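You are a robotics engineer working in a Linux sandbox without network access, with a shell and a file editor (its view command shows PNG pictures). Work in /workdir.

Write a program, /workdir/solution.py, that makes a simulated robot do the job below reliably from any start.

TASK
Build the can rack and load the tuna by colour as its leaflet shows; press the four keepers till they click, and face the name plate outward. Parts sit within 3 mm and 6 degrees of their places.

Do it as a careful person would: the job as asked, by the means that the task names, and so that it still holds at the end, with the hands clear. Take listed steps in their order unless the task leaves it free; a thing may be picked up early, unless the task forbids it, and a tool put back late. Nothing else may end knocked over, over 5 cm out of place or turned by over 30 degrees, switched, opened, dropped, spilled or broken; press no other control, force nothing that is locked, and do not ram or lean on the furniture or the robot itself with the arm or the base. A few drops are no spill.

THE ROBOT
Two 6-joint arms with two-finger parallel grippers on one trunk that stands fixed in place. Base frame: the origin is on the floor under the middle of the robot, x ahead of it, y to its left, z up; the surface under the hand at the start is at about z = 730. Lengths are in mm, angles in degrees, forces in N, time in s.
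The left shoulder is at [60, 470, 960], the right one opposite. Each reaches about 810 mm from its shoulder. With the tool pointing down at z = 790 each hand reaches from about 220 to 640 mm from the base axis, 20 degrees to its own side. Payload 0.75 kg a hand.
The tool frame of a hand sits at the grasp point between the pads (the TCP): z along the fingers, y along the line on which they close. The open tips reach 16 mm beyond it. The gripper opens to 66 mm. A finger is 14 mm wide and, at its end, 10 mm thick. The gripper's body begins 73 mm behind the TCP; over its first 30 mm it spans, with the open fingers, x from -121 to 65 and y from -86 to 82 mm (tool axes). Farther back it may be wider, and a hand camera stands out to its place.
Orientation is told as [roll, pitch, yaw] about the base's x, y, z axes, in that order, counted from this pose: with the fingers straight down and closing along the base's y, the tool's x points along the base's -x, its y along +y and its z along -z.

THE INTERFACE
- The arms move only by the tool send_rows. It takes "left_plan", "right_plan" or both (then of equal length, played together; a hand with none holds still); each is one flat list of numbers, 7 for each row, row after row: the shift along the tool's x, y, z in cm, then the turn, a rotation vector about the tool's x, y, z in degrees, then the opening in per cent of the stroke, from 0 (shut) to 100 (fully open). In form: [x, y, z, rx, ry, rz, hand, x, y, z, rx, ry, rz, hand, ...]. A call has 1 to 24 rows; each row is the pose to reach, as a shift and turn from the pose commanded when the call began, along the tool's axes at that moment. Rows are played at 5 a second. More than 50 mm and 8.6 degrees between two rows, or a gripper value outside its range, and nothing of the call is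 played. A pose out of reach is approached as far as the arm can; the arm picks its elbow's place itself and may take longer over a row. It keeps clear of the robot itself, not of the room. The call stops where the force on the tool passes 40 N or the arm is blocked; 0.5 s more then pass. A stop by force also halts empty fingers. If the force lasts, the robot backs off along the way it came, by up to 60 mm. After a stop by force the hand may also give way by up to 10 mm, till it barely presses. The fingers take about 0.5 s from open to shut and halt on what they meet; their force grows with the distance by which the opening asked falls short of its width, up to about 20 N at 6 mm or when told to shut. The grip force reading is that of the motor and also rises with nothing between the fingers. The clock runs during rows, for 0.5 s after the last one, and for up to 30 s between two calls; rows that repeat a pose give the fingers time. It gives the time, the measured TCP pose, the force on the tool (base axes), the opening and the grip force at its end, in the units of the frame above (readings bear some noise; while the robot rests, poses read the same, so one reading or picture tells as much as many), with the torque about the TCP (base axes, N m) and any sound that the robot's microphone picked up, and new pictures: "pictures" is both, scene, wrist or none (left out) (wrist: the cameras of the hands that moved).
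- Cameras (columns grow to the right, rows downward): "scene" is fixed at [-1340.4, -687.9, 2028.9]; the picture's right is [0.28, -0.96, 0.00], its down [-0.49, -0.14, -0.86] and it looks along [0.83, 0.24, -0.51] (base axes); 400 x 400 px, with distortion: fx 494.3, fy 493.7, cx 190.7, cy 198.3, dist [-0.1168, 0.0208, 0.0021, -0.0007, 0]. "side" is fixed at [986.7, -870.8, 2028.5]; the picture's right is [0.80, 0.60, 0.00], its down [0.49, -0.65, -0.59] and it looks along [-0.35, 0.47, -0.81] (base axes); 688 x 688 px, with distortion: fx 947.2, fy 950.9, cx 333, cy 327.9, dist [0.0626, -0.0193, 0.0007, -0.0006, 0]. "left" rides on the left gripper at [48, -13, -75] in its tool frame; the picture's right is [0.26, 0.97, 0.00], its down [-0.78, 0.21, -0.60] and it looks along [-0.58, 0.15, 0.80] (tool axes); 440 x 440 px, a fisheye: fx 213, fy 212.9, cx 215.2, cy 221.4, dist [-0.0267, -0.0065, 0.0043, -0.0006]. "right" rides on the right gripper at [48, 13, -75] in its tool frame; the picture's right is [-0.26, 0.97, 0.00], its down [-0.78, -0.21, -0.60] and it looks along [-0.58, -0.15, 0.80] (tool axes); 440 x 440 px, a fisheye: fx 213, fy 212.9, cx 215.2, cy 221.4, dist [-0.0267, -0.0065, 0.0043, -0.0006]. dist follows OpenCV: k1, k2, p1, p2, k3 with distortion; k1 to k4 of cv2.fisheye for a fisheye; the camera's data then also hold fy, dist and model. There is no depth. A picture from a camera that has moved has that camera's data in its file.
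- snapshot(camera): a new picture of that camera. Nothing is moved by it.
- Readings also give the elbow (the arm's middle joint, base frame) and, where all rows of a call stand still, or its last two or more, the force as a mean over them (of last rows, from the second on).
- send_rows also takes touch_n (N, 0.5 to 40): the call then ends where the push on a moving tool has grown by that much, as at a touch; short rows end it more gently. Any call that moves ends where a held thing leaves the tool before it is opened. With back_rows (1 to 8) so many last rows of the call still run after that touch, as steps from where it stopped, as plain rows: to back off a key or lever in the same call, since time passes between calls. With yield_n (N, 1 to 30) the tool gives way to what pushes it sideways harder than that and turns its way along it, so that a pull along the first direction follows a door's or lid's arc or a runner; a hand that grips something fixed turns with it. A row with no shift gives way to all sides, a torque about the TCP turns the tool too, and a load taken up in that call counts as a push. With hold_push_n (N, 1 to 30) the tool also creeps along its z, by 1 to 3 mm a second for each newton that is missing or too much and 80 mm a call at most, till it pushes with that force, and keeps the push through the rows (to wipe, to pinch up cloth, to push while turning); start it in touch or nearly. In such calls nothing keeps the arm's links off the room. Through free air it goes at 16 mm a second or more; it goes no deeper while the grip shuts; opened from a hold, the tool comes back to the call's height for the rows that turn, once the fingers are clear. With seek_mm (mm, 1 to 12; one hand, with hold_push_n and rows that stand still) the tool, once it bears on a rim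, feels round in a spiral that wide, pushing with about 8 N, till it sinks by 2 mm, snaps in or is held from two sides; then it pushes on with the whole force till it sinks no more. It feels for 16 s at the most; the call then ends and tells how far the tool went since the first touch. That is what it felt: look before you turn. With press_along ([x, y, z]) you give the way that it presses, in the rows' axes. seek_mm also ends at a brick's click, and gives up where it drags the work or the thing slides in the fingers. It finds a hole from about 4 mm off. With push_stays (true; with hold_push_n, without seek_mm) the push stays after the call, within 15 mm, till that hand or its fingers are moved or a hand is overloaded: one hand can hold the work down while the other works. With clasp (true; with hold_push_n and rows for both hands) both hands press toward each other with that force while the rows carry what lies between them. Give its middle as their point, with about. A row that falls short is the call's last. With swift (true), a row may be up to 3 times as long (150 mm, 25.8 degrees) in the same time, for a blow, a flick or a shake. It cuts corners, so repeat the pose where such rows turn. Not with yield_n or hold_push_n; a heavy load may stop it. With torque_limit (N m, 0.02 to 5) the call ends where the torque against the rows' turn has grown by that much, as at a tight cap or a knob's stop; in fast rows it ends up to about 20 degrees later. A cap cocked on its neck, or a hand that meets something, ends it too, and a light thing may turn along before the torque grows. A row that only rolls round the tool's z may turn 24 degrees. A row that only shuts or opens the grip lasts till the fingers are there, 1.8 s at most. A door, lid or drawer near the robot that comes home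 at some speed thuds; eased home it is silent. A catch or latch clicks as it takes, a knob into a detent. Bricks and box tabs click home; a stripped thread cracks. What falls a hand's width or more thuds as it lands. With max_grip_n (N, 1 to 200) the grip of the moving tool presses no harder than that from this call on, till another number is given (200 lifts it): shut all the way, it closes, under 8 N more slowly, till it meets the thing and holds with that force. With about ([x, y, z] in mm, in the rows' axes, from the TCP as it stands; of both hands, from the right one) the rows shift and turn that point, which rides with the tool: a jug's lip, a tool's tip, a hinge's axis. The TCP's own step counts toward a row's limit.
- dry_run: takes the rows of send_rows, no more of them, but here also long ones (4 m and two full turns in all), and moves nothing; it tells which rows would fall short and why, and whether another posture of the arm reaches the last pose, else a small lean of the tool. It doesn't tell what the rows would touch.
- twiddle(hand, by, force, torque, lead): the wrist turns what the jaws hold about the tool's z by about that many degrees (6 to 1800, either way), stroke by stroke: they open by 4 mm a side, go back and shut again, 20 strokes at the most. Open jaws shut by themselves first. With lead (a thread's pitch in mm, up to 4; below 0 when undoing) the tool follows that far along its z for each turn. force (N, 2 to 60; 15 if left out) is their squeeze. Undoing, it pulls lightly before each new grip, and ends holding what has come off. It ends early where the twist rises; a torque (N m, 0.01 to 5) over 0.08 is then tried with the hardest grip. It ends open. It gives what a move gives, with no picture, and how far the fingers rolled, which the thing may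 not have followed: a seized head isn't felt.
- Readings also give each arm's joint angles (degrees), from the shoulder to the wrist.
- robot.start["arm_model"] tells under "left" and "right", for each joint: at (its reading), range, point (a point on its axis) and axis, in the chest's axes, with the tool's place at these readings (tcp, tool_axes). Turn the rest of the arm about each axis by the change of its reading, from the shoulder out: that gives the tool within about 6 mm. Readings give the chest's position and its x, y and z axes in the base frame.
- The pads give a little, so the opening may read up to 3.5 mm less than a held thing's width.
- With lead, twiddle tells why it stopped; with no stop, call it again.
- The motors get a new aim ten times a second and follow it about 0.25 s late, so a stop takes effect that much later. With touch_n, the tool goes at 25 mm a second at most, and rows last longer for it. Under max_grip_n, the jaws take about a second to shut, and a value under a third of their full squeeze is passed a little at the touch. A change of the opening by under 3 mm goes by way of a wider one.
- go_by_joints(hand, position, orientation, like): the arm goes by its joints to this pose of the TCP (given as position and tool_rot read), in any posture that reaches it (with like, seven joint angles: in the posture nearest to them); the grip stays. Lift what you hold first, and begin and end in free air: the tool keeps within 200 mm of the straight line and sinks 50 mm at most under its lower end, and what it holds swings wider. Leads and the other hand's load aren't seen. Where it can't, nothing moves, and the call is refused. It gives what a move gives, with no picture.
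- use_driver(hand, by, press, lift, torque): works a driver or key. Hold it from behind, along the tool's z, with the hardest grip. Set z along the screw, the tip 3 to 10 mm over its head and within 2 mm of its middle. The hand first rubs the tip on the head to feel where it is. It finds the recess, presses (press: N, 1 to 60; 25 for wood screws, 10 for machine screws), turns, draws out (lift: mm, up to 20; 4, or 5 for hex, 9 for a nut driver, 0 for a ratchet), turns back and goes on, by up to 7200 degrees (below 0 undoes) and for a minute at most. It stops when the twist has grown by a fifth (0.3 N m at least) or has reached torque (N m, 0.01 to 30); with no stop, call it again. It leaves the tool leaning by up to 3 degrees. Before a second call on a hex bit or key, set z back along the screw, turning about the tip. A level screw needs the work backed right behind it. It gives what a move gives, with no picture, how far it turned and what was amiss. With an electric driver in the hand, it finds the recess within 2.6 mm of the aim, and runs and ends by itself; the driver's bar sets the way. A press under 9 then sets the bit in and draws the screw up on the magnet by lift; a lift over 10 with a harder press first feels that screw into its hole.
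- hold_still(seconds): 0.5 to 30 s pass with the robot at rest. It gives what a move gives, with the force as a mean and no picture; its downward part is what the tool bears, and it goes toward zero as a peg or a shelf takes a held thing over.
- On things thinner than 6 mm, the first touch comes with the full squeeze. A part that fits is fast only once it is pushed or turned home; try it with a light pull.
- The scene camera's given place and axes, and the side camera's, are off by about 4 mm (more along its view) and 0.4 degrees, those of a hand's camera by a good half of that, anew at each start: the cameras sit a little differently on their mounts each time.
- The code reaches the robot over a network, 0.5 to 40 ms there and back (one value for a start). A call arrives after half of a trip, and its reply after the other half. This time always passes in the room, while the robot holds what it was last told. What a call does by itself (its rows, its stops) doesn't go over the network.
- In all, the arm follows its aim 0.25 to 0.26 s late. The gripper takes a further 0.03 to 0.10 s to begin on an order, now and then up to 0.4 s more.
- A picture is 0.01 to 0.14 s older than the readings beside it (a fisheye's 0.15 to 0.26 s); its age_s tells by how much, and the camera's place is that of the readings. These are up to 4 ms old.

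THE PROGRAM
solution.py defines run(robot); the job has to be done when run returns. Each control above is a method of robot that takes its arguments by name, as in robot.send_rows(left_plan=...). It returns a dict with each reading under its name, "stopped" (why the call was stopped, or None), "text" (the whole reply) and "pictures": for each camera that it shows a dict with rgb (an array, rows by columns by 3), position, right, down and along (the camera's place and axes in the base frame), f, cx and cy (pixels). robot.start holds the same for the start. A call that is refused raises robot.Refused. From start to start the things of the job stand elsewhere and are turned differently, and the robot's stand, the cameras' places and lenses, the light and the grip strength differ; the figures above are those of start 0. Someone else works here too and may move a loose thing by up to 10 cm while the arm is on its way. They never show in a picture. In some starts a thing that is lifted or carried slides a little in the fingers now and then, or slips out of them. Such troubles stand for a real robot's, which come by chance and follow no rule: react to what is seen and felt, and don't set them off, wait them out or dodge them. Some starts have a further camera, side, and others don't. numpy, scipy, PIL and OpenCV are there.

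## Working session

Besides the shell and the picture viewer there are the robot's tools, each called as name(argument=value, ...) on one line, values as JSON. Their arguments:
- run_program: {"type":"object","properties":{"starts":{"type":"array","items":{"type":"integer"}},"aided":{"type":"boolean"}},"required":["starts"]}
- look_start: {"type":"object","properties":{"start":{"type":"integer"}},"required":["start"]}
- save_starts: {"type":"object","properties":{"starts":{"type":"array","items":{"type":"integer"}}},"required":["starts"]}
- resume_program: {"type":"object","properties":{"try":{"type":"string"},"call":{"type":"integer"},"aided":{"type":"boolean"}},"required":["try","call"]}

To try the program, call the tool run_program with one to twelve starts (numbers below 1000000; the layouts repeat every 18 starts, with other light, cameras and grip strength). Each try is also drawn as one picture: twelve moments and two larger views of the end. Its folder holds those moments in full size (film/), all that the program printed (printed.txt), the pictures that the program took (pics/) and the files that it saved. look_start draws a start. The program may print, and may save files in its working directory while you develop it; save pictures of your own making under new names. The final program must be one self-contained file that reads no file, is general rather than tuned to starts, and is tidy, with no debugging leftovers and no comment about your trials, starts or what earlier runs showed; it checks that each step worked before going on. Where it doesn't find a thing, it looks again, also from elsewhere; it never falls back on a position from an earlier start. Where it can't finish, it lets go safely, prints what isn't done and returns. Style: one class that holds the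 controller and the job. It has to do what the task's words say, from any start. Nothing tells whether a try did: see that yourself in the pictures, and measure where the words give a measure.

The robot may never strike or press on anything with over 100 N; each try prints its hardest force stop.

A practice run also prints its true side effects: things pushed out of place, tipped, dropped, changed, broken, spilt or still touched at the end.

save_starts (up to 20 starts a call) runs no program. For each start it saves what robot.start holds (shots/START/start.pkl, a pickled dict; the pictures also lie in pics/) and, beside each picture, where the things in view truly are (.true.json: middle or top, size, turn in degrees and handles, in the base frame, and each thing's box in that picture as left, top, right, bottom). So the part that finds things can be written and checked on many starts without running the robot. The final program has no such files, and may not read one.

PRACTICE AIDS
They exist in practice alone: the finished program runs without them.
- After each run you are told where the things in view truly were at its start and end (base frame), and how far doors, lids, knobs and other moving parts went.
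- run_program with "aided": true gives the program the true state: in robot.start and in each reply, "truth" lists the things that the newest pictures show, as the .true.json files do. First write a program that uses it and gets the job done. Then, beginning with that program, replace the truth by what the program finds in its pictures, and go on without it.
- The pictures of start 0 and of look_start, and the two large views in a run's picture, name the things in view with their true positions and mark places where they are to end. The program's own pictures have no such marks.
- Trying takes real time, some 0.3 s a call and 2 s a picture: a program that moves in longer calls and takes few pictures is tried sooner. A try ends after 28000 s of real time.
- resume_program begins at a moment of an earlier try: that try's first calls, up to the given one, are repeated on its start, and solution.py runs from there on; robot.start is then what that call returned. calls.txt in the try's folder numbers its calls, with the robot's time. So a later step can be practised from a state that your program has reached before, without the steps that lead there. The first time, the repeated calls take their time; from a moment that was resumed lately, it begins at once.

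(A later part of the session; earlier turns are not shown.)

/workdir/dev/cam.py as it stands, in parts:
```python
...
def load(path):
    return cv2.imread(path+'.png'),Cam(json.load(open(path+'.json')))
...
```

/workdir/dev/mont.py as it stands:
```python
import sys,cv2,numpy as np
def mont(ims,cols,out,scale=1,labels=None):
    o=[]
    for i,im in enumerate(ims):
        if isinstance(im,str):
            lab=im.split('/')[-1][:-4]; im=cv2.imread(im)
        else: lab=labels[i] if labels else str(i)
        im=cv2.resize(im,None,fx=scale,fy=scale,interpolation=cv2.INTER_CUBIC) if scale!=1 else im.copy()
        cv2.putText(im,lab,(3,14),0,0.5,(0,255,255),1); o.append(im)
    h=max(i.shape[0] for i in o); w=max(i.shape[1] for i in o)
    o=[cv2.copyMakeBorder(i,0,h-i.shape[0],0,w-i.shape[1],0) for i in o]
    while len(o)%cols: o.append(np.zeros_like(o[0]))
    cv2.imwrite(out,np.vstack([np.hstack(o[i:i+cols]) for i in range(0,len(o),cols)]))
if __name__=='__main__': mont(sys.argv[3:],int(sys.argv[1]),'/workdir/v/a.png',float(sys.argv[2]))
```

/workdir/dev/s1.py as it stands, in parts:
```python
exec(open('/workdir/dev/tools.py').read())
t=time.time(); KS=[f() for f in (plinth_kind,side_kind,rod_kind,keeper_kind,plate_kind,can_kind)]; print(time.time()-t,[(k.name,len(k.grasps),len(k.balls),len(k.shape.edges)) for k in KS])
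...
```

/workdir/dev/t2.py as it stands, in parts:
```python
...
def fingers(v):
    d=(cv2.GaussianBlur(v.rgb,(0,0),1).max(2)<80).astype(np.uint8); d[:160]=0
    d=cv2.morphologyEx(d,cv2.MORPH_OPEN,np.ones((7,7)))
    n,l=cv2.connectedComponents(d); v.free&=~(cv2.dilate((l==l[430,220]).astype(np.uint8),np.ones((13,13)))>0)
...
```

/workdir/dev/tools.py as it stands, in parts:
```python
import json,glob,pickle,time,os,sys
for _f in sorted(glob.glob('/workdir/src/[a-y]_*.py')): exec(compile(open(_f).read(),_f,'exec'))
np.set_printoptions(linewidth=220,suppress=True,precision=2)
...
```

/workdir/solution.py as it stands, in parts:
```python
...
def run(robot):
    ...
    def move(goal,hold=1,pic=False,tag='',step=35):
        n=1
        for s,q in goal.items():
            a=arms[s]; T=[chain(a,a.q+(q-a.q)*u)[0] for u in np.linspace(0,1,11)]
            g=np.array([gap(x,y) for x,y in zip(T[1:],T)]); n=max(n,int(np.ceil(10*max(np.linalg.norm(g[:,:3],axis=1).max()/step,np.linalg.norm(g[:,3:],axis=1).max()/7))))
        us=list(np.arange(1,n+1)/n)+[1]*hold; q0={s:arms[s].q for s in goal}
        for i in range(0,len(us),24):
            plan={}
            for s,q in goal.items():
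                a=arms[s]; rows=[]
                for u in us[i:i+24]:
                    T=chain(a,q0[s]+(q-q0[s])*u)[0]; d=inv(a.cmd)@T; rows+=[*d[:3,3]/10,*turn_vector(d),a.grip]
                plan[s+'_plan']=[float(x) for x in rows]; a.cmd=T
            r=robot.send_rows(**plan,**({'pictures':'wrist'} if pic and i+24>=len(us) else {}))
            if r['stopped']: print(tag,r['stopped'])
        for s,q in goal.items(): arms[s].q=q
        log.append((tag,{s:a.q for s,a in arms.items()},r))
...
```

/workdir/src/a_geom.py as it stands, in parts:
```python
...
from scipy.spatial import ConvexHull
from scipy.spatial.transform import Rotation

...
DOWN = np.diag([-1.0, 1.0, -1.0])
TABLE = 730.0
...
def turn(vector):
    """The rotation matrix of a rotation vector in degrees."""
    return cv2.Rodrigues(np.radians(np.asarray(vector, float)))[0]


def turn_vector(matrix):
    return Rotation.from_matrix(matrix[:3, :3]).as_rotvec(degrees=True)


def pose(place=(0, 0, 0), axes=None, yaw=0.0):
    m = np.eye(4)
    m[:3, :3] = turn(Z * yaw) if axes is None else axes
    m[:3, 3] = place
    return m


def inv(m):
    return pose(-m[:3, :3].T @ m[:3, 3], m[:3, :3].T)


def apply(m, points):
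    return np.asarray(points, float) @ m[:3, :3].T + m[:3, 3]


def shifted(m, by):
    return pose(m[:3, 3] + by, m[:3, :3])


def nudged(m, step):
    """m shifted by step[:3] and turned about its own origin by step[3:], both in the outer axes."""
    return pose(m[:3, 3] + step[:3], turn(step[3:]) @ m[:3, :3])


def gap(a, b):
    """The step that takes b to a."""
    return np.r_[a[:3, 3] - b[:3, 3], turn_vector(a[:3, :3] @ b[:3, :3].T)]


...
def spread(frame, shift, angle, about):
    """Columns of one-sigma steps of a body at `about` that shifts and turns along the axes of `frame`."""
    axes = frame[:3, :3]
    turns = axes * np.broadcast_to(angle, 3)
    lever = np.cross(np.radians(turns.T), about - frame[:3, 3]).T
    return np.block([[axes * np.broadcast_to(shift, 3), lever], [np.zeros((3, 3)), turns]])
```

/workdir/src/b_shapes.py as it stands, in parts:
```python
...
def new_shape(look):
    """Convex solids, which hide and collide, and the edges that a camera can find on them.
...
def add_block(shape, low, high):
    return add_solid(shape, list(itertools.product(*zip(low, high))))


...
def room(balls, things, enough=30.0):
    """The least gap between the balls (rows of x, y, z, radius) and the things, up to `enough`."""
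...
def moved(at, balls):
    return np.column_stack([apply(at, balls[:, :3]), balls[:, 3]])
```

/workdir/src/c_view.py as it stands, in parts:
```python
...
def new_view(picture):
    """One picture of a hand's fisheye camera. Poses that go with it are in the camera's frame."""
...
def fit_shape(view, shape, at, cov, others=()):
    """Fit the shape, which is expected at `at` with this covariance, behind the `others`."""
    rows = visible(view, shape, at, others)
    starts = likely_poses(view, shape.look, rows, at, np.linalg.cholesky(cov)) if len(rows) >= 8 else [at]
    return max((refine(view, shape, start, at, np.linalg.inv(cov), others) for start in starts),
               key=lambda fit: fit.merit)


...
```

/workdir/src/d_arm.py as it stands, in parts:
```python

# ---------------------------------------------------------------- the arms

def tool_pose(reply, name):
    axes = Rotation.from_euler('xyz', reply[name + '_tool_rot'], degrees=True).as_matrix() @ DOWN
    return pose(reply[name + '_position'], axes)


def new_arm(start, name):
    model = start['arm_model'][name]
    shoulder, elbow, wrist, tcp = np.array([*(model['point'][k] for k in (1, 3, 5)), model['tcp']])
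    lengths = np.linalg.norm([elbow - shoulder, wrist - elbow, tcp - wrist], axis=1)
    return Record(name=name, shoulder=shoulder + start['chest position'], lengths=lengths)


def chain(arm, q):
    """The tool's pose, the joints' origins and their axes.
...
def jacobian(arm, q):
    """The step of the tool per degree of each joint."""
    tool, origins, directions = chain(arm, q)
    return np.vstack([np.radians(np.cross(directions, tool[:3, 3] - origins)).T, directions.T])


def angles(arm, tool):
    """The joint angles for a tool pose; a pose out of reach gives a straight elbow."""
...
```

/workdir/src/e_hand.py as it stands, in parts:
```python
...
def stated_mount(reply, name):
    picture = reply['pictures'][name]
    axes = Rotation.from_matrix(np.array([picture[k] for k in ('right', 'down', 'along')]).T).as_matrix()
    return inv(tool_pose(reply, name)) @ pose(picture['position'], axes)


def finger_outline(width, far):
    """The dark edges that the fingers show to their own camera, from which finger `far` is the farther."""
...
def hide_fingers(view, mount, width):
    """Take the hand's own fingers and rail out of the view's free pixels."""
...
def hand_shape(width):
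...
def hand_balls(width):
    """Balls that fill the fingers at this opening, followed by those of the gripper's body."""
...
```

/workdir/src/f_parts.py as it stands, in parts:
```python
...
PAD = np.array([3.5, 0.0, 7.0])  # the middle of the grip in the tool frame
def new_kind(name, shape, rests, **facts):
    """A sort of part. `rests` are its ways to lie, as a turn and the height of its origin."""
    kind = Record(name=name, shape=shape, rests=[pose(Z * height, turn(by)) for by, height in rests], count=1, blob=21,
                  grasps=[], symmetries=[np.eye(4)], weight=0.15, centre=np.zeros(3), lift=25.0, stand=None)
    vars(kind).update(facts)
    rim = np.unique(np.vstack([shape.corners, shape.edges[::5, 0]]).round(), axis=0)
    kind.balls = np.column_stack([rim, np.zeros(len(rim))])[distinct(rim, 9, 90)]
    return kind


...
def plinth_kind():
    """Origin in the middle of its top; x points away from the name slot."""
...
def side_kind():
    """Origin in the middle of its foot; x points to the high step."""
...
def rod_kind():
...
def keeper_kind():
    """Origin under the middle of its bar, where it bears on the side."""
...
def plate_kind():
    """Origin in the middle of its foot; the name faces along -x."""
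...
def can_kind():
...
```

```bash
cd /workdir
cat >> src/d_arm.py <<'EOF'


def strain(q):
    """0 for an easy posture, more near the joints' limits or a straight wrist, inf beyond them."""
    margin = np.minimum(q - (-120, -85, 13, -168, 10, -168), (120, 77, 155, 168, 120, 168) - q)
    return np.maximum(0, 1 - margin / 20).sum() if margin.min() > 0 else np.inf


def lag(arm, q):
    """How far its own weight drags each joint off its aim, and how far friction holds it back either way."""
    tool, origins, directions = chain(arm, q)
    elbow, wrist, tip = (np.cross(place - origins, directions)[:, 2] / 1000 for place in (origins[2], origins[4], tool[:3, 3]))
    sag = elbow * (0, 0.73, 0, 0, 0, 0) + wrist * (0, 0.2, 2.05, 0, 0, 0) + tip * (0, 1.71, 0, 2.35, 1.47, 0)
    return sag, np.array([0.28, 0.07 + 0.59 * abs(sag[1]), 0.43, 0.13, 0.12, 0.32])


def give(arm, q, force, at):
    """How far each joint yields to a force (N) on this point."""
    _, origins, directions = chain(arm, q)
    return (np.cross(at - origins, force) * directions).sum(axis=1) / 1000 / STIFFNESS


def paced(arm, corners, speed):
    """Postures along straight lines between the corners, for rows of up to `speed` mm that ease in and out."""
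    path = []
    for a, b in zip(corners, corners[1:]):
        steps = np.array([jacobian(arm, q) @ (b - a) for q in np.linspace(a, b, 5)])
        size = np.linalg.norm(steps.reshape(-1, 2, 3), axis=2) * (1, 5.2)
        weights = np.ones(int(size.max() / speed) + 2)
        weights[[0, -1]] = 0.5
        path += [a + (b - a) * share for share in np.cumsum(weights) / weights.sum()]
    return path
EOF
python - <<'EOF'
s=open('/workdir/src/d_arm.py').read()
s=s.replace("""# ---------------------------------------------------------------- the arms
""","""# ---------------------------------------------------------------- the arms

STIFFNESS = np.array([0.75, 4.6, 4.0, 0.6, 0.65, 0.2])  # N m per degree

""")
open('/workdir/src/d_arm.py','w').write(s)
EOF
cat > src/j1_belief.py <<'EOF'


# ---------------------------------------------------------------- the job

JOINT_ERROR = (0.7, 0.7, 0.9, 2.0, 1.5, 1.3)  # one sigma of what the joints' readings hide
WOBBLE = np.repeat([0.7, 0.18], 3)  # of what is left at the tool, which changes with the posture
FIT_ERROR = np.repeat([0.2, 0.15], 3)


class Job:
    """Keeps one Kalman filter of the arms' hidden errors and the parts' poses, drives the arms, builds the rack.

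    Arms and parts are bodies: each has a pose `local` to its `parent` and a `slot` in the covariance.
    """

    def __init__(self, robot):
        self.robot = robot
        self.random = np.random.default_rng(0)
        self.cov = np.zeros((0, 0))
        self.kinds = {kind.name: kind for kind in (plinth_kind(), side_kind(), rod_kind(), can_kind(), keeper_kind(), plate_kind())}
        self.parts = []
        self.fixtures = [Record(shape=add_block(new_shape(''), (150, -900, -60), (1200, 900, 0)), parent=None, local=pose(TABLE * Z))]
        self.plinth = self.mat = None
        self.arms = [self.take_arm(name) for name in ('left', 'right')]

    # ------------------------------------------------------------ what is believed

    def allot(self, sigma):
        n = len(self.cov)
        self.cov = np.pad(self.cov, (0, 6))
        self.cov[n:, n:] = np.diag(np.square(sigma))
        return slice(n, n + 6)

    def take_arm(self, name):
        start = self.robot.start
        arm = new_arm(start, name)
        vars(arm).update(slot=self.allot(WOBBLE), joint_slot=self.allot(JOINT_ERROR), local=np.eye(4), offsets=np.zeros(6),
                         q=angles(arm, tool_pose(start, name)), way=np.zeros(6), trim=np.zeros(6), aim=None,
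                         side=1 if name == 'left' else -1, grip=OPEN, width=start[name + '_width'], load=None,
                         mount=stated_mount(start, name))
        self.calibrate(arm, start['pictures'][name])
        return arm

    def calibrate(self, arm, picture):
        """Correct the camera's place on the hand by where it sees the open fingers."""
        at = inv(arm.mount)
        root = spread(np.eye(4), (2.5, 2.5, 3.5), 0.2, at[:3, 3])
        fit = fit_shape(new_view(picture), finger_outline(arm.width, arm.side), at, root @ root.T)
        arm.calibrated = fit.share > 0.75
        if arm.calibrated:
            arm.mount = inv(fit.at)

    def hand_at(self, arm, q):
        """Where the tool truly is when the joints read q."""
        return chain(arm, q + arm.offsets)[0] @ arm.local

    def joints(self, arm, tool):
        return angles(arm, tool @ inv(arm.local)) - arm.offsets

    def where(self, body):
        if body is None:
            return np.eye(4)
        return self.hand_at(body, body.q) if body in self.arms else self.where(body.parent) @ body.local

    def sway(self, body, point):
        """The step of the body at this point for each unit of the filter's state."""
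        if body is None:
            return np.zeros((6, len(self.cov)))
        at = self.where(body)
        steps = self.sway(None if body in self.arms else body.parent, point)
        steps[:, body.slot] = spread(at, 1, 1, point)
        if body in self.arms:
            steps[:, body.joint_slot] = spread(pose(at[:3, 3]), 1, 1, point) @ jacobian(body, body.q + body.offsets)
        return steps

    def believe(self, part, parent, at, shift, angle, frame=None):
        """Begin anew with a part: it is at `at`, give or take so much along and about the frame's axes."""
        part.parent, part.local = parent, inv(self.where(parent)) @ at
        self.cov[part.slot] = self.cov[:, part.slot] = 0
        self.loosen(part, shift, angle, frame)

    def loosen(self, part, shift, angle, frame=None):
        root = spread(np.eye(4) if frame is None else inv(self.where(part)) @ frame, shift, angle, np.zeros(3))
        self.cov[part.slot, part.slot] += root @ root.T

    def add_part(self, kind, at, shift, angle):
        part = Record(slot=self.allot(np.zeros(6)), kind=kind, shape=kind.shape, colour=None, place=None, share=0.0, misses=0)
        self.believe(part, None, at, shift, angle, pose(at[:3, 3]))
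        self.parts.append(part)
        return part

    def things(self, *skipped):
        """Shape and pose of all that is known to stand or lie about."""
        return [(body.shape, self.where(body)) for body in self.fixtures + self.parts
                if body not in skipped and (body in self.fixtures or body.parent not in self.arms)]

    def picture(self, arm):
        view = new_view(self.robot.snapshot(camera=arm.name)['pictures'][arm.name])
        hide_fingers(view, arm.mount, arm.width)
        view.arm = arm
        return view

    def camera(self, arm):
        return self.where(arm) @ arm.mount

    def screens(self, arm, part):
        """What may hide the part from this arm's camera, in the camera's frame."""
        other, back = self.other(arm), inv(self.camera(arm))
        things = self.things(part) + [(hand_shape(round(other.width)), self.where(other))]
        things += [(hand.load.shape, self.where(hand.load)) for hand in self.arms if hand.load not in (None, part)]
        return [(shape, back @ at) for shape, at in things]

    def other(self, arm):
        return self.arms[arm is self.arms[0]]

    def observe(self, view, part):
        """Fit the part where it is expected and learn from that. None: it is out of view; False: it isn't there."""
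        camera, at = self.camera(view.arm), self.where(part)
        slope = np.kron(np.eye(2), camera[:3, :3].T) @ (self.sway(part, at[:3, 3]) - self.sway(view.arm, at[:3, 3]))
        expected, at = slope @ self.cov @ slope.T + np.diag(FIT_ERROR ** 2), inv(camera) @ at
        fit = fit_shape(view, part.shape, at, expected, self.screens(view.arm, part))
        if fit.seen < part.kind.least:
            return None
        if fit.merit < part.kind.match:
            return False
        gain = self.cov @ slope.T @ np.linalg.inv(expected)
        step = gain @ gap(fit.at, at)
        self.cov -= gain @ (expected - fit.cov) @ gain.T
        self.cov = (self.cov + self.cov.T) / 2
        for body in self.arms + self.parts:
            body.local = body.local @ pose(step[body.slot][:3], turn(step[body.slot][3:]))
        for arm in self.arms:
            arm.offsets = arm.offsets + step[arm.joint_slot]
        part.share = fit.share
        return True
EOF
cat > src/j2_drive.py <<'EOF'

    # ------------------------------------------------------------ driving the arms

    def read(self, reply):
        """Take in a call's readings; a hand that has moved has a new wobble."""
        for arm in self.arms:
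            q = angles(arm, tool_pose(reply, arm.name))
            moved_by = np.abs(q - arm.q).max()
            if moved_by > 0.3:
                kept = 0.9 * np.exp(-moved_by / 40)
                arm.local = nudged(np.eye(4), kept * gap(arm.local, np.eye(4)))
                self.cov[arm.slot] *= kept
                self.cov[:, arm.slot] *= kept
                self.cov[arm.slot, arm.slot] += np.diag(WOBBLE ** 2) * (1 - kept ** 2)
            arm.q, arm.width = q, reply[arm.name + '_width']

    def aim_for(self, arm, q, push):
        """What to command so that the joints read q while the tool pushes with this force."""
        sag, play = lag(arm, q)
        tool = chain(arm, q)[0]
        if arm.load:
            sag = sag + give(arm, q, -arm.load.kind.weight * Z, apply(tool @ arm.load.local, arm.load.kind.centre))
        return chain(arm, q - sag + arm.way * play + arm.trim + give(arm, q, push, apply(tool, PAD)))[0]

    def synchronise(self, arm):
        """Rows count from the pose last commanded, which is unknown at the start and after a stop."""
        arm.way = np.zeros(6)
        arm.aim = self.aim_for(arm, arm.q, 0 * Z)
        told = Rotation.from_matrix(arm.aim[:3, :3] @ DOWN).as_euler('xyz', degrees=True)
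        self.read(self.robot.go_by_joints(hand=arm.name, position=arm.aim[:3, 3].tolist(), orientation=told.tolist()))

    def play(self, arm, aims):
        """Send tool poses as rows; False if a call was stopped."""
        for first in range(0, len(aims), 24):
            steps = [inv(arm.aim) @ aim for aim in aims[first:first + 24]]
            rows = [float(x) for step in steps for x in (*step[:3, 3] / 10, *turn_vector(step), 100 * arm.grip / OPEN)]
            reply = self.robot.send_rows(**{arm.name + '_plan': rows})
            arm.aim = arm.aim @ steps[-1]
            self.read(reply)
            if reply['stopped']:
                self.synchronise(arm)
                return False
        return True

    def drive(self, arm, path, pushes=None):
        """Go through these readings of the joints, allowing for sag and friction. Free moves trim that allowance."""
        if arm.aim is None:
            self.synchronise(arm)
        before = now = arm.q
        aims = []
        for q, push in zip(path, np.zeros((len(path), 3)) if pushes is None else pushes):
            moving = np.abs(q - now) > 0.04
            arm.way, now = np.where(moving, np.sign(q - now), arm.way), np.where(moving, q, now)
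            aims.append(self.aim_for(arm, q, push))
        if not self.play(arm, aims + aims[-1:]):
            return False
        if pushes is None:
            followed = (arm.q - before) * arm.way > 0.1
            arm.trim += followed * np.clip(path[-1] - arm.q, -0.5, 0.5) * (0.3, 0.5, 0.5, 0.1, 0.1, 0.1)
        return True

    def glide(self, arm, tool, speed=12.0):
        """Take the tool to this pose on a straight line, by `speed` mm a row."""
        start = self.where(arm)
        step = gap(tool, start)
        count = int(max(np.linalg.norm(step[:3]), 3 * np.linalg.norm(step[3:])) / speed) + 1
        path = [self.joints(arm, nudged(start, step * (k + 1) / count)) for k in range(count)]
        return self.followable(arm, path) and self.drive(arm, path)

    def followable(self, arm, path):
        path = np.array([arm.q, *path])
        return path[1:, 2].min() > 6 and np.abs(np.diff(path, axis=0)).max() < 30 and np.abs(path).max() < 177

    def set_grip(self, arm, width):
        arm.grip = min(width, OPEN)
        if arm.aim is None:
            self.synchronise(arm)
        self.play(arm, [arm.aim] * 2)

    def balls(self, arm, q, width):
        """Balls that fill the hand and the forearm."""
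        origins = chain(arm, q)[1]
        forearm = np.column_stack([np.linspace(origins[2], origins[4], 6), np.full(6, 42)])
        return np.vstack([moved(self.hand_at(arm, q), hand_balls(round(width))), forearm])

    def laden_balls(self, arm, q):
        balls = self.balls(arm, q, arm.width)
        return np.vstack([balls, moved(self.hand_at(arm, q) @ arm.load.local, arm.load.kind.balls)]) if arm.load else balls

    def route(self, arm, goal):
        """Corners of a free way through joint space, or None."""
        things, other = self.things(), self.laden_balls(self.other(arm), self.other(arm).q)

        def space(q):
            balls = self.laden_balls(arm, q)
            return min(room(balls, things), 0.6 * apart(balls, other))

        def free(corners):
            path = paced(arm, corners, 18)
            gone = 14.0 * np.arange(len(path))
            needed = np.minimum(22, np.minimum(ends[0] + 0.15 * gone, ends[1] + 0.15 * gone[::-1]) - 3)
            return all(strain(q) < np.inf for q in corners[1:-1]) and all(space(path[k]) > needed[k] for k in self.random.permutation(len(path)))

        ends, up = (space(arm.q), space(goal)), np.array([0, -1, 0.3, 0, 0, 0])
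        vias = [[]] + [via for by in (6, 12, 20, 32) for via in (
            [(arm.q + goal) / 2 + by * up], [arm.q + by * up], [goal + by * up], [arm.q + by * up, goal + by * up])]
        vias += [[q + 15 * up + self.random.normal(size=6) * (12, 10, 15, 15, 15, 15) for q in (arm.q, goal)] for _ in range(60)]
        return next((corners for corners in ([arm.q, *via, goal] for via in vias) if free(corners)), None)

    def travel(self, arm, tool, park_other=True):
        """Take the tool to this pose through free air."""
        goal, other = self.joints(arm, tool), self.other(arm)
        if park_other and apart(self.laden_balls(arm, goal), self.laden_balls(other, other.q)) < 90:
            self.park(other)
        corners = self.route(arm, goal)
        if corners is None and park_other and self.park(other):
            corners = self.route(arm, goal)
        return corners is not None and self.drive(arm, paced(arm, corners, 31))

    def park(self, arm):
        tool = pose((400, 400 * arm.side, 1010), DOWN)
        return np.abs(self.joints(arm, tool) - arm.q).max() < 5 or self.travel(arm, tool, False)

    def viewpoint(self, arm, target, distance, variety=0.0):
        """Cost and tool pose for a look at the target from as nearly above as may be; `variety` shuffles the choice."""
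        heading, options = np.degrees(np.arctan2(*(target - arm.shoulder)[1::-1])), []
        for tilt, swing, roll in itertools.product(range(0, 61, 10), (-40, 0, 40), range(-150, 151, 30)):
            axes = turn(Z * (heading + swing)) @ turn(-Y * tilt) @ DOWN @ turn(Z * roll)
            tool = pose(target - distance * axes[:, 2], axes @ turn(Y * 12)) @ pose(-arm.mount[:3, 3])
            q = self.joints(arm, tool)
            options.append((tilt + 10 * strain(q) + 0.06 * np.abs(q - arm.q).max() + variety * self.random.random(), q, tool))
        things = self.things()
        options.sort(key=lambda option: option[0])
        return next(((cost, tool) for cost, q, tool in options if cost < np.inf and room(self.balls(arm, q, OPEN), things) > 25), (np.inf, None))
EOF
cat >> src/b_shapes.py <<'EOF'


def apart(balls, others):
    """The least gap between two sets of balls."""
    return (cdist(balls[:, :3], others[:, :3]) - balls[:, 3:] - others[:, 3]).min()
EOF
sed -i 's/^from scipy.spatial.transform import Rotation/from scipy.spatial.distance import cdist\nfrom scipy.spatial.transform import Rotation/' src/a_geom.py
sed -i "s/grasps=\[\], symmetries=\[np.eye(4)\], weight=0.15,/least=60, match=0.45, grasps=[], symmetries=[np.eye(4)], weight=0.15,/" src/f_parts.py
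cat > dev/build.py <<'EOF'
import sys,glob
parts=sorted(glob.glob('/workdir/src/*.py'))+sys.argv[1:]
open('/workdir/solution.py','w').write(''.join(open(p).read() for p in parts))
compile(open('/workdir/solution.py').read(),'solution.py','exec')
EOF
python - <<'EOF'
s=open('/workdir/dev/tools.py').read()
s=s.replace("for _f in sorted(glob.glob('/workdir/src/[a-y]_*.py')): exec(compile(open(_f).read(),_f,'exec'))","open('/tmp/all.py','w').write(''.join(open(_f).read() for _f in sorted(glob.glob('/workdir/src/*.py')))); exec(compile(open('/tmp/all.py').read(),'/tmp/all.py','exec'))")
open('/workdir/dev/tools.py','w').write(s)
EOF
cat > dev/e9.py <<'EOF'

import pickle, traceback
def run(robot):
    job=Job(robot); L,R=job.arms; log=[]; calls=[]
    truth=robot.start['truth']; c=np.array([t for t in truth if t['name']=='bamboo plinth'][0]['centre'])
    send=robot.send_rows
    def spy(**k):
        r=send(**k); calls.append((k,{a:b for a,b in r.items() if a not in ('pictures','truth')})); return r
    robot.send_rows=spy
    job.fixtures.append(Record(shape=add_block(new_shape(''),(-230,-420,0),(150,420,110)),parent=None,local=pose((c[0],c[1],730))))
    try:
        job.park(L); job.park(R)
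        for arm,dx,dy in ((R,-40,0),(R,-110,-280),(R,40,-280),(R,-110,-450),(R,40,-450),(L,-40,0),(L,-120,280),(L,50,280)):
            cost,T=job.viewpoint(arm,np.array([c[0]+dx,c[1]+dy,745]),270)
            ok=job.travel(arm,T); p=robot.snapshot(camera=arm.name)['pictures'][arm.name]
            print(arm.name,round(cost),ok,gap(job.where(arm),T).round(1),arm.trim.round(2))
            log.append((arm.name,arm.q,arm.width,p))
        job.fixtures.pop()
        job.park(L)
        press=[]
        if c[1]>0:
            job.set_grip(R,0)
            for lean,yaw in ((0,0),(40,60)):
                T=pose((c[0]-20,c[1]-60,810),turn(Z*yaw)@turn(-Y*lean)@DOWN); job.travel(R,T)
                job.glide(R,shifted(T,-Z*22),6)
                for k in range(12):
                    T=shifted(job.where(R),-Z*3); job.drive(R,[job.joints(R,T)],[0*Z])
                    if job.where(R)[2,3]-T[2,3]>2.3: break
                q=R.q
                for F in ((0,0,0),(0,0,-5),(0,0,-10),(0,0,-15),(0,0,-20),(3,0,-20),(0,3,-20),(-3,0,-20),(0,-3,-20),(0,0,-10),(0,0,0)):
                    job.drive(R,[q]*2,[np.array(F,float)]*2); press.append((F,q,R.q,angles(R,R.aim),calls[-1][1]))
                job.glide(R,shifted(job.where(R),Z*40))
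    except Exception: traceback.print_exc()
    pickle.dump((robot.start,log,calls,press),open('log.pkl','wb'))
EOF
python dev/build.py dev/e9.py && python - <<'EOF'
exec(open('/workdir/dev/tools.py').read())
st=pickle.load(open('/workdir/shots/0/start.pkl','rb'))
t=time.time(); job=Job(Record(start=st)); print(time.time()-t)
L,R=job.arms
t=time.time(); c,T=job.viewpoint(L,np.array([640,177,745.]),270); print(c,T,time.time()-t)
t=time.time(); r=job.route(L,job.joints(L,T)); print(r,time.time()-t,len(paced(L,r,31)))
print(lag(L,L.q))
EOF
```

```text
0.8999099731445312
13.188823623491471 [[  0.02  -0.99   0.16 599.45]
 [ -0.96  -0.06  -0.28 224.16]
 [  0.29  -0.15  -0.95 919.69]
 [  0.     0.     0.     1.  ]] 0.09814643859863281
[array([-56.69,  50.47,  33.38,  -0.06,  97.51, -56.39]), array([ -20.46,   52.75,   44.22,  -12.97,   68.68, -109.54])] 0.03978133201599121 18
(array([ 0.  ,  1.18,  0.61,  0.  , -0.01,  0.  ]), array([0.28, 0.77, 0.43, 0.13, 0.12, 0.32]))
```

run_program(starts=[0,1,9,10,14,3], aided=true)

```text
start 0: the program crashed; ended at 0 s after 0 calls; force stops 0; side effects: none; picture: runs/009_start0/film.png
truly, at the start (base frame, mm): bamboo plinth middle [586.0, -105.0, 752.0], turned -90.0 degrees; stepped side middle [614.0, 177.0, 789.0], turned 180.0 degrees; stepped side middle [666.0, 177.0, 789.0], turned 180.0 degrees; collared rod middle [408.0, 177.0, 759.0], turned -90.0 degrees; collared rod middle [448.0, 177.0, 759.0], turned -90.0 degrees; collared rod middle [488.0, 177.0, 759.0], turned -90.0 degrees; collared rod middle [528.0, 177.0, 759.0], turned -90.0 degrees; small tuna can middle [424.0, -418.0, 778.0], turned 180.0 degrees; small tuna can middle [534.0, -356.0, 778.0], turned 180.0 degrees; small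 tuna can middle [424.0, -294.0, 778.0], turned 180.0 degrees; small tuna can middle [424.0, -480.0, 778.0], turned 180.0 degrees; small tuna can middle [534.0, -418.0, 778.0], turned 180.0 degrees; small tuna can middle [424.0, -356.0, 778.0], turned 180.0 degrees; small tuna can middle [534.0, -294.0, 778.0], turned 180.0 degrees; small tuna can middle [534.0, -480.0, 778.0], turned 180.0 degrees; name plate middle [425.0, -105.0, 764.0], turned -90.0 degrees
truly, at the end (base frame, mm): bamboo plinth middle [586.0, -105.0, 752.0], turned -90.0 degrees; stepped side middle [614.0, 177.0, 789.0], turned 180.0 degrees; stepped side middle [666.0, 177.0, 789.0], turned 180.0 degrees; collared rod middle [408.0, 177.0, 759.0], turned -90.0 degrees; collared rod middle [448.0, 177.0, 759.0], turned -90.0 degrees; collared rod middle [488.0, 177.0, 759.0], turned -90.0 degrees; collared rod middle [528.0, 177.0, 759.0], turned -90.0 degrees; small tuna can middle [424.0, -418.0, 778.0], turned 180.0 degrees; small tuna can middle [534.0, -356.0, 778.0], turned 180.0 degrees; small tuna can middle [424.0, -294.0, 778.0], turned 180.0 degrees; small tuna can middle [424.0, -480.0, 778.0], turned 180.0 degrees; small tuna can middle [534.0, -418.0, 778.0], turned 180.0 degrees; small tuna can middle [424.0, -356.0, 778.0], turned 180.0 degrees; small tuna can middle [534.0, -294.0, 778.0], turned 180.0 degrees; small tuna can middle [534.0, -480.0, 778.0], turned 180.0 degrees; name plate middle [425.0, -105.0, 764.0], turned -90.0 degrees
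Traceback (most recent call last):
  File "solution.py", line 993, in run
    job.park(L); job.park(R)
    ~~~~~~~~^^^
  File "solution.py", line 969, in park
    return np.abs(self.joints(arm, tool) - arm.q).max() < 5 or self.travel(arm, tool, False)
                                                               ~~~~~~~~~~~^^^^^^^^^^^^^^^^^^
  File "solution.py", line 962, in travel
    corners = self.route(arm, goal)
  File "solution.py", line 939, in route
    things, other = self.things(), self.laden_balls(self.other(arm), self.other(arm).q)
                    ~~~~~~~~~~~^^
  File "solution.py", line 807, in things
    if body not in skipped and (body in self.fixtures or body.parent not in self.arms)]
                                ^^^^^^^^^^^^^^^^^^^^^
ValueError: The truth value of an array with more than one element is ambiguous. Use a.any() or a.all()
Traceback (most recent call last):
  File "solution.py", line 1015, in run
    pickle.dump((robot.start,log,calls,press),open('log.pkl','wb'))
                                       ^^^^^
UnboundLocalError: cannot access local variable 'press' where it is not associated with a value

start 1: the program crashed; ended at 0 s after 0 calls; force stops 0; side effects: none; picture: runs/009_start1/film.png
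truly, at the start (base frame, mm): bamboo plinth middle [486.0, -5.0, 752.0], turned -90.0 degrees; stepped side middle [514.0, 277.0, 789.0], turned 180.0 degrees; stepped side middle [566.0, 277.0, 789.0], turned 180.0 degrees; collared rod middle [308.0, 277.0, 759.0], turned -90.0 degrees; collared rod middle [348.0, 277.0, 759.0], turned -90.0 degrees; collared rod middle [388.0, 277.0, 759.0], turned -90.0 degrees; collared rod middle [428.0, 277.0, 759.0], turned -90.0 degrees; small tuna can middle [324.0, -318.0, 778.0], turned 180.0 degrees; small tuna can middle [434.0, -256.0, 778.0], turned 180.0 degrees; small tuna can middle [324.0, -194.0, 778.0], turned 180.0 degrees; small tuna can middle [324.0, -380.0, 778.0], turned 180.0 degrees; small tuna can middle [434.0, -318.0, 778.0], turned 180.0 degrees; small tuna can middle [324.0, -256.0, 778.0], turned 180.0 degrees; small tuna can middle [434.0, -194.0, 778.0], turned 180.0 degrees; small tuna can middle [434.0, -380.0, 778.0], turned 180.0 degrees; name plate middle [325.0, -5.0, 764.0], turned -90.0 degrees
truly, at the end (base frame, mm): bamboo plinth middle [486.0, -5.0, 752.0], turned -90.0 degrees; stepped side middle [514.0, 277.0, 789.0], turned 180.0 degrees; stepped side middle [566.0, 277.0, 789.0], turned 180.0 degrees; collared rod middle [308.0, 277.0, 759.0], turned -90.0 degrees; collared rod middle [348.0, 277.0, 759.0], turned -90.0 degrees; collared rod middle [388.0, 277.0, 759.0], turned -90.0 degrees; collared rod middle [428.0, 277.0, 759.0], turned -90.0 degrees; small tuna can middle [324.0, -318.0, 778.0], turned 180.0 degrees; small tuna can middle [434.0, -256.0, 778.0], turned 180.0 degrees; small tuna can middle [324.0, -194.0, 778.0], turned 180.0 degrees; small tuna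 can middle [324.0, -380.0, 778.0], turned 180.0 degrees; small tuna can middle [434.0, -318.0, 778.0], turned 180.0 degrees; small tuna can middle [324.0, -256.0, 778.0], turned 180.0 degrees; small tuna can middle [434.0, -194.0, 778.0], turned 180.0 degrees; small tuna can middle [434.0, -380.0, 778.0], turned 180.0 degrees; name plate middle [325.0, -5.0, 764.0], turned -90.0 degrees
Traceback (most recent call last):
  File "solution.py", line 993, in run
    job.park(L); job.park(R)
    ~~~~~~~~^^^
  File "solution.py", line 969, in park
    return np.abs(self.joints(arm, tool) - arm.q).max() < 5 or self.travel(arm, tool, False)
                                                               ~~~~~~~~~~~^^^^^^^^^^^^^^^^^^
  File "solution.py", line 962, in travel
    corners = self.route(arm, goal)
  File "solution.py", line 939, in route
    things, other = self.things(), self.laden_balls(self.other(arm), self.other(arm).q)
                    ~~~~~~~~~~~^^
  File "solution.py", line 807, in things
    if body not in skipped and (body in self.fixtures or body.parent not in self.arms)]
                                ^^^^^^^^^^^^^^^^^^^^^
ValueError: The truth value of an array with more than one element is ambiguous. Use a.any() or a.all()
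Traceback (most recent call last):
  File "solution.py", line 1015, in run
    pickle.dump((robot.start,log,calls,press),open('log.pkl','wb'))
                                       ^^^^^
UnboundLocalError: cannot access local variable 'press' where it is not associated with a value

start 9: the program crashed; ended at 0 s after 0 calls; force stops 0; side effects: none; picture: runs/009_start9/film.png
truly, at the start (base frame, mm): bamboo plinth middle [531.0, -100.0, 752.0], turned -89.0 degrees; stepped side middle [554.0, 182.0, 789.0], turned -179.0 degrees; stepped side middle [606.0, 183.0, 789.0], turned -179.0 degrees; collared rod middle [348.0, 179.0, 759.0], turned -89.0 degrees; collared rod middle [388.0, 179.0, 759.0], turned -89.0 degrees; collared rod middle [428.0, 180.0, 759.0], turned -89.0 degrees; collared rod middle [468.0, 181.0, 759.0], turned -89.0 degrees; small tuna can middle [374.0, -416.0, 778.0], turned -179.0 degrees; small tuna can middle [483.0, -352.0, 778.0], turned -179.0 degrees; small tuna can middle [372.0, -292.0, 778.0], turned -179.0 degrees; small tuna can middle [375.0, -478.0, 778.0], turned -179.0 degrees; small tuna can middle [484.0, -414.0, 778.0], turned -179.0 degrees; small tuna can middle [373.0, -354.0, 778.0], turned -179.0 degrees; small tuna can middle [482.0, -290.0, 778.0], turned -179.0 degrees; small tuna can middle [485.0, -476.0, 778.0], turned -179.0 degrees; name plate middle [370.0, -103.0, 764.0], turned -89.0 degrees
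truly, at the end (base frame, mm): bamboo plinth middle [531.0, -100.0, 752.0], turned -89.0 degrees; stepped side middle [554.0, 182.0, 789.0], turned -179.0 degrees; stepped side middle [606.0, 183.0, 789.0], turned -179.0 degrees; collared rod middle [348.0, 179.0, 759.0], turned -89.0 degrees; collared rod middle [388.0, 179.0, 759.0], turned -89.0 degrees; collared rod middle [428.0, 180.0, 759.0], turned -89.0 degrees; collared rod middle [468.0, 181.0, 759.0], turned -89.0 degrees; small tuna can middle [374.0, -416.0, 778.0], turned -179.0 degrees; small tuna can middle [483.0, -352.0, 778.0], turned -179.0 degrees; small tuna can middle [372.0, -292.0, 778.0], turned -179.0 degrees; small tuna can middle [375.0, -478.0, 778.0], turned -179.0 degrees; small tuna can middle [484.0, -414.0, 778.0], turned -179.0 degrees; small tuna can middle [373.0, -354.0, 778.0], turned -179.0 degrees; small tuna can middle [482.0, -290.0, 778.0], turned -179.0 degrees; small tuna can middle [485.0, -476.0, 778.0], turned -179.0 degrees; name plate middle [370.0, -103.0, 764.0], turned -89.0 degrees
Traceback (most recent call last):
  File "solution.py", line 993, in run
    job.park(L); job.park(R)
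    ~~~~~~~~^^^
  File "solution.py", line 969, in park
    return np.abs(self.joints(arm, tool) - arm.q).max() < 5 or self.travel(arm, tool, False)
                                                               ~~~~~~~~~~~^^^^^^^^^^^^^^^^^^
  File "solution.py", line 962, in travel
    corners = self.route(arm, goal)
  File "solution.py", line 939, in route
    things, other = self.things(), self.laden_balls(self.other(arm), self.other(arm).q)
                    ~~~~~~~~~~~^^
  File "solution.py", line 807, in things
    if body not in skipped and (body in self.fixtures or body.parent not in self.arms)]
                                ^^^^^^^^^^^^^^^^^^^^^
ValueError: The truth value of an array with more than one element is ambiguous. Use a.any() or a.all()
Traceback (most recent call last):
  File "solution.py", line 1015, in run
    pickle.dump((robot.start,log,calls,press),open('log.pkl','wb'))
                                       ^^^^^
UnboundLocalError: cannot access local variable 'press' where it is not associated with a value

start 10: the program crashed; ended at 0 s after 0 calls; force stops 0; side effects: none; picture: runs/009_start10/film.png
truly, at the start (base frame, mm): bamboo plinth middle [486.0, 45.0, 752.0], turned -90.0 degrees; stepped side middle [514.0, 327.0, 789.0], turned 180.0 degrees; stepped side middle [566.0, 327.0, 789.0], turned 180.0 degrees; collared rod middle [308.0, 327.0, 759.0], turned -90.0 degrees; collared rod middle [348.0, 327.0, 759.0], turned -90.0 degrees; collared rod middle [388.0, 327.0, 759.0], turned -90.0 degrees; collared rod middle [428.0, 327.0, 759.0], turned -90.0 degrees; small tuna can middle [324.0, -268.0, 778.0], turned 180.0 degrees; small tuna can middle [434.0, -206.0, 778.0], turned 180.0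 degrees; small tuna can middle [324.0, -144.0, 778.0], turned 180.0 degrees; small tuna can middle [324.0, -330.0, 778.0], turned 180.0 degrees; small tuna can middle [434.0, -268.0, 778.0], turned 180.0 degrees; small tuna can middle [324.0, -206.0, 778.0], turned 180.0 degrees; small tuna can middle [434.0, -144.0, 778.0], turned 180.0 degrees; small tuna can middle [434.0, -330.0, 778.0], turned 180.0 degrees; name plate middle [325.0, 45.0, 764.0], turned -90.0 degrees
truly, at the end (base frame, mm): bamboo plinth middle [486.0, 45.0, 752.0], turned -90.0 degrees; stepped side middle [514.0, 327.0, 789.0], turned 180.0 degrees; stepped side middle [566.0, 327.0, 789.0], turned 180.0 degrees; collared rod middle [308.0, 327.0, 759.0], turned -90.0 degrees; collared rod middle [348.0, 327.0, 759.0], turned -90.0 degrees; collared rod middle [388.0, 327.0, 759.0], turned -90.0 degrees; collared rod middle [428.0, 327.0, 759.0], turned -90.0 degrees; small tuna can middle [324.0, -268.0, 778.0], turned 180.0 degrees; small tuna can middle [434.0, -206.0, 778.0], turned 180.0 degrees; small tuna can middle [324.0, -144.0, 778.0], turned 180.0 degrees; small tuna can middle [324.0, -330.0, 778.0], turned 180.0 degrees; small tuna can middle [434.0, -268.0, 778.0], turned 180.0 degrees; small tuna can middle [324.0, -206.0, 778.0], turned 180.0 degrees; small tuna can middle [434.0, -144.0, 778.0], turned 180.0 degrees; small tuna can middle [434.0, -330.0, 778.0], turned 180.0 degrees; name plate middle [325.0, 45.0, 764.0], turned -90.0 degrees
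Traceback (most recent call last):
  File "solution.py", line 993, in run
    job.park(L); job.park(R)
    ~~~~~~~~^^^
  File "solution.py", line 969, in park
    return np.abs(self.joints(arm, tool) - arm.q).max() < 5 or self.travel(arm, tool, False)
                                                               ~~~~~~~~~~~^^^^^^^^^^^^^^^^^^
  File "solution.py", line 962, in travel
    corners = self.route(arm, goal)
  File "solution.py", line 939, in route
    things, other = self.things(), self.laden_balls(self.other(arm), self.other(arm).q)
                    ~~~~~~~~~~~^^
  File "solution.py", line 807, in things
    if body not in skipped and (body in self.fixtures or body.parent not in self.arms)]
                                ^^^^^^^^^^^^^^^^^^^^^
ValueError: The truth value of an array with more than one element is ambiguous. Use a.any() or a.all()
Traceback (most recent call last):
  File "solution.py", line 1015, in run
    pickle.dump((robot.start,log,calls,press),open('log.pkl','wb'))
                                       ^^^^^
UnboundLocalError: cannot access local variable 'press' where it is not associated with a value

start 14: the program crashed; ended at 0 s after 0 calls; force stops 0; side effects: none; picture: runs/009_start14/film.png
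truly, at the start (base frame, mm): bamboo plinth middle [484.0, 51.0, 752.0], turned -90.0 degrees; stepped side middle [511.0, 333.0, 789.0], turned -180.0 degrees; stepped side middle [563.0, 334.0, 789.0], turned -180.0 degrees; collared rod middle [305.0, 333.0, 759.0], turned -90.0 degrees; collared rod middle [345.0, 333.0, 759.0], turned -90.0 degrees; collared rod middle [385.0, 333.0, 759.0], turned -90.0 degrees; collared rod middle [425.0, 333.0, 759.0], turned -90.0 degrees; small tuna can middle [322.0, -262.0, 778.0], turned -180.0 degrees; small tuna can middle [432.0, -200.0, 778.0], turned -180.0 degrees; small tuna can middle [322.0, -138.0, 778.0], turned -180.0 degrees; small tuna can middle [323.0, -324.0, 778.0], turned -180.0 degrees; small tuna can middle [432.0, -262.0, 778.0], turned -180.0 degrees; small tuna can middle [322.0, -200.0, 778.0], turned -180.0 degrees; small tuna can middle [432.0, -138.0, 778.0], turned -180.0 degrees; small tuna can middle [433.0, -324.0, 778.0], turned -180.0 degrees; name plate middle [323.0, 51.0, 764.0], turned -90.0 degrees
truly, at the end (base frame, mm): bamboo plinth middle [484.0, 51.0, 752.0], turned -90.0 degrees; stepped side middle [511.0, 333.0, 789.0], turned -180.0 degrees; stepped side middle [563.0, 334.0, 789.0], turned -180.0 degrees; collared rod middle [305.0, 333.0, 759.0], turned -90.0 degrees; collared rod middle [345.0, 333.0, 759.0], turned -90.0 degrees; collared rod middle [385.0, 333.0, 759.0], turned -90.0 degrees; collared rod middle [425.0, 333.0, 759.0], turned -90.0 degrees; small tuna can middle [322.0, -262.0, 778.0], turned -180.0 degrees; small tuna can middle [432.0, -200.0, 778.0], turned -180.0 degrees; small tuna can middle [322.0, -138.0, 778.0], turned -180.0 degrees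; small tuna can middle [323.0, -324.0, 778.0], turned -180.0 degrees; small tuna can middle [432.0, -262.0, 778.0], turned -180.0 degrees; small tuna can middle [322.0, -200.0, 778.0], turned -180.0 degrees; small tuna can middle [432.0, -138.0, 778.0], turned -180.0 degrees; small tuna can middle [433.0, -324.0, 778.0], turned -180.0 degrees; name plate middle [323.0, 51.0, 764.0], turned -90.0 degrees
Traceback (most recent call last):
  File "solution.py", line 993, in run
    job.park(L); job.park(R)
    ~~~~~~~~^^^
  File "solution.py", line 969, in park
    return np.abs(self.joints(arm, tool) - arm.q).max() < 5 or self.travel(arm, tool, False)
                                                               ~~~~~~~~~~~^^^^^^^^^^^^^^^^^^
  File "solution.py", line 962, in travel
    corners = self.route(arm, goal)
  File "solution.py", line 939, in route
    things, other = self.things(), self.laden_balls(self.other(arm), self.other(arm).q)
                    ~~~~~~~~~~~^^
  File "solution.py", line 807, in things
    if body not in skipped and (body in self.fixtures or body.parent not in self.arms)]
                                ^^^^^^^^^^^^^^^^^^^^^
ValueError: The truth value of an array with more than one element is ambiguous. Use a.any() or a.all()
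Traceback (most recent call last):
  File "solution.py", line 1015, in run
    pickle.dump((robot.start,log,calls,press),open('log.pkl','wb'))
                                       ^^^^^
UnboundLocalError: cannot access local variable 'press' where it is not associated with a value

start 3: the program crashed; ended at 0 s after 0 calls; force stops 0; side effects: none; picture: runs/009_start3/film.png
truly, at the start (base frame, mm): bamboo plinth middle [500.0, 6.0, 752.0], turned 95.0 degrees; stepped side middle [510.0, 301.0, 789.0], turned 180.0 degrees; stepped side middle [562.0, 300.0, 789.0], turned 180.0 degrees; collared rod middle [304.0, 303.0, 759.0], turned -90.0 degrees; collared rod middle [344.0, 302.0, 759.0], turned -90.0 degrees; collared rod middle [384.0, 302.0, 759.0], turned -90.0 degrees; collared rod middle [424.0, 302.0, 759.0], turned -90.0 degrees; small tuna can middle [315.0, -293.0, 778.0], turned 180.0 degrees; small tuna can middle [425.0, -231.0, 778.0], turned 180.0 degrees; small tuna can middle [316.0, -169.0, 778.0], turned 180.0 degrees; small tuna can middle [314.0, -355.0, 778.0], turned 180.0 degrees; small tuna can middle [425.0, -293.0, 778.0], turned 180.0 degrees; small tuna can middle [315.0, -231.0, 778.0], turned 180.0 degrees; small tuna can middle [426.0, -169.0, 778.0], turned 180.0 degrees; small tuna can middle [424.0, -355.0, 778.0], turned 180.0 degrees; name plate middle [319.0, 20.0, 764.0], turned -90.0 degrees
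truly, at the end (base frame, mm): bamboo plinth middle [500.0, 6.0, 752.0], turned 95.0 degrees; stepped side middle [510.0, 301.0, 789.0], turned 180.0 degrees; stepped side middle [562.0, 300.0, 789.0], turned 180.0 degrees; collared rod middle [304.0, 303.0, 759.0], turned -90.0 degrees; collared rod middle [344.0, 302.0, 759.0], turned -90.0 degrees; collared rod middle [384.0, 302.0, 759.0], turned -90.0 degrees; collared rod middle [424.0, 302.0, 759.0], turned -90.0 degrees; small tuna can middle [315.0, -293.0, 778.0], turned 180.0 degrees; small tuna can middle [425.0, -231.0, 778.0], turned 180.0 degrees; small tuna can middle [316.0, -169.0, 778.0], turned 180.0 degrees; small tuna can middle [314.0, -355.0, 778.0], turned 180.0 degrees; small tuna can middle [425.0, -293.0, 778.0], turned 180.0 degrees; small tuna can middle [315.0, -231.0, 778.0], turned 180.0 degrees; small tuna can middle [426.0, -169.0, 778.0], turned 180.0 degrees; small tuna can middle [424.0, -355.0, 778.0], turned 180.0 degrees; name plate middle [319.0, 20.0, 764.0], turned -90.0 degrees
Traceback (most recent call last):
  File "solution.py", line 993, in run
    job.park(L); job.park(R)
    ~~~~~~~~^^^
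  File "solution.py", line 969, in park
    return np.abs(self.joints(arm, tool) - arm.q).max() < 5 or self.travel(arm, tool, False)
                                                               ~~~~~~~~~~~^^^^^^^^^^^^^^^^^^
  File "solution.py", line 962, in travel
    corners = self.route(arm, goal)
  File "solution.py", line 939, in route
    things, other = self.things(), self.laden_balls(self.other(arm), self.other(arm).q)
                    ~~~~~~~~~~~^^
  File "solution.py", line 807, in things
    if body not in skipped and (body in self.fixtures or body.parent not in self.arms)]
                                ^^^^^^^^^^^^^^^^^^^^^
ValueError: The truth value of an array with more than one element is ambiguous. Use a.any() or a.all()
Traceback (most recent call last):
  File "solution.py", line 1015, in run
    pickle.dump((robot.start,log,calls,press),open('log.pkl','wb'))
                                       ^^^^^
UnboundLocalError: cannot access local variable 'press' where it is not associated with a value
```

```bash
cd /workdir && python - <<'EOF'
s=open('src/j1_belief.py').read()
s=s.replace("""        return [(body.shape, self.where(body)) for body in self.fixtures + self.parts
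                if body not in skipped and (body in self.fixtures or body.parent not in self.arms)]""","""        return [(body.shape, self.where(body)) for body in self.fixtures + self.parts if body not in skipped and body.parent not in self.arms]""")
open('src/j1_belief.py','w').write(s)
s=open('dev/e9.py').read()
s=s.replace("log=[]; calls=[]","log=[]; calls=[]; press=[]").replace("        press=[]\n","")
open('dev/e9.py','w').write(s)
EOF
cat > dev/mock.py <<'EOF'
class Mock:
    class Refused(Exception): pass
    def __init__(s,n):
        s.start=pickle.load(open(f'/workdir/shots/{n}/start.pkl','rb')); s.start['truth']=json.load(open(f'/workdir/shots/{n}/pics/000_scene.true.json'))['things']
        s.arms={k:new_arm(s.start,k) for k in ('left','right')}; s.t=0; s.calls=0; s.pics=0; s.rng=np.random.default_rng(n); s.width_of=lambda name,w: w
        for k,a in s.arms.items(): a.cmd=tool_pose(s.start,k); a.q=angles(a,a.cmd); a.w=66; a.asked=66
    def to(s,a,T,j):
        a.cmd=T; c=angles(a,T); assert c[2]>3,('reach',c); sag,play=lag(a,c); c=c+sag+j; a.q=np.clip(a.q,c-play,c+play)
    def reply(s):
        r={'stopped':None,'time':s.t,'text':''}; s.calls+=1
        for k,a in s.arms.items():
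            T=chain(a,a.q)[0]; r[k+'_position']=T[:3,3].round(1); r[k+'_tool_rot']=Rotation.from_matrix(T[:3,:3]@DOWN).as_euler('xyz',degrees=True).round(1); r[k+'_width']=a.w; r[k+'_wrist_force']=[0,0,0]; r[k+'_ft_torque']=[0,0,0]
        return r
    def send_rows(s,**k):
        for n,a in s.arms.items():
            if n+'_plan' in k:
                rows=np.reshape(k[n+'_plan'],(-1,7)); assert 1<=len(rows)<=24; c0=a.cmd; j=s.rng.uniform(-1,1,6)*[.05,.05,.05,.3,.3,.3]
                for r in rows:
                    T=c0@pose(r[:3]*10,turn(r[3:6])); g=gap(T,a.cmd); assert np.linalg.norm(g[:3])<50 and np.linalg.norm(g[3:])<8.6 and 0<=r[6]<=100,('row',g); s.to(a,T,j)
                    if abs(r[6]*.66-a.asked)>1e-6: a.asked=r[6]*.66; a.w=s.width_of(n,a.asked)
        s.t+=.5+.2*len(rows); return s.reply()
    def go_by_joints(s,hand,position,orientation,like=None):
        s.to(s.arms[hand],pose(position,Rotation.from_euler('xyz',orientation,degrees=True).as_matrix()@DOWN),0); s.t+=1; return s.reply()
    def snapshot(s,camera): s.pics+=1; return {'pictures':s.start['pictures']}
EOF
python dev/build.py dev/e9.py && cd /tmp && python - <<'EOF'
exec(open('/workdir/dev/tools.py').read()); exec(open('/workdir/dev/mock.py').read()); exec(open('/workdir/dev/e9.py').read())
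for n in (10,):
    m=Mock(n); run(m); print(m.t,m.calls)
EOF
```

```text
right 16 True [-0.   0.9 -0.1  0.3  0.1 -0.2] [-0.01 -0.02 -0.02 -0.05  0.   -0.  ]
right 3 True [ 0.5  0.5  0.2  0.1  0.  -0.3] [ 0.   -0.03  0.01 -0.06  0.01 -0.03]
right 2 True [ 0.3  0.1  0.5  0.  -0.1 -0.1] [ 0.   -0.02  0.03 -0.06  0.01 -0.03]
right 3 True [ 0.  -0.3 -0.1 -0.  -0.1  0.2] [ 0.01  0.01 -0.02 -0.06  0.03 -0.02]
right 2 True [-0.6 -0.1  0.3  0.1  0.2 -0.1] [ 0.02  0.02 -0.01 -0.06  0.   -0.02]
left 5 True [-0.3 -0.3  0.3  0.  -0.   0. ] [-0.    0.04 -0.03 -0.    0.    0.03]
left 3 True [-0.6  0.8  0.3  0.1  0.2 -0.3] [-0.01  0.05 -0.01 -0.02 -0.03  0.01]
left 2 True [ 0.1  0.7 -0.7  0.1  0.   0. ] [-0.02  0.02 -0.02 -0.03 -0.02  0.01]
34.0 14Traceback (most recent call last):
  File "<string>", line 23, in run
  File "/tmp/all.py", line 964, in travel
    return corners is not None and self.drive(arm, paced(arm, corners, 31))
                                   ~~~~~~~~~~^^^^^^^^^^^^^^^^^^^^^^^^^^^^^^
  File "/tmp/all.py", line 901, in drive
    if not self.play(arm, aims + aims[-1:]):
           ~~~~~~~~~^^^^^^^^^^^^^^^^^^^^^^^
  File "/tmp/all.py", line 883, in play
    reply = self.robot.send_rows(**{arm.name + '_plan': rows})
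  File "<string>", line 8, in spy
  File "<string>", line 19, in send_rows
  File "<string>", line 8, in to
AssertionError: ('reach', array([47.11, 83.41,  1.02,  0.17, 94.23, 48.79]))
```

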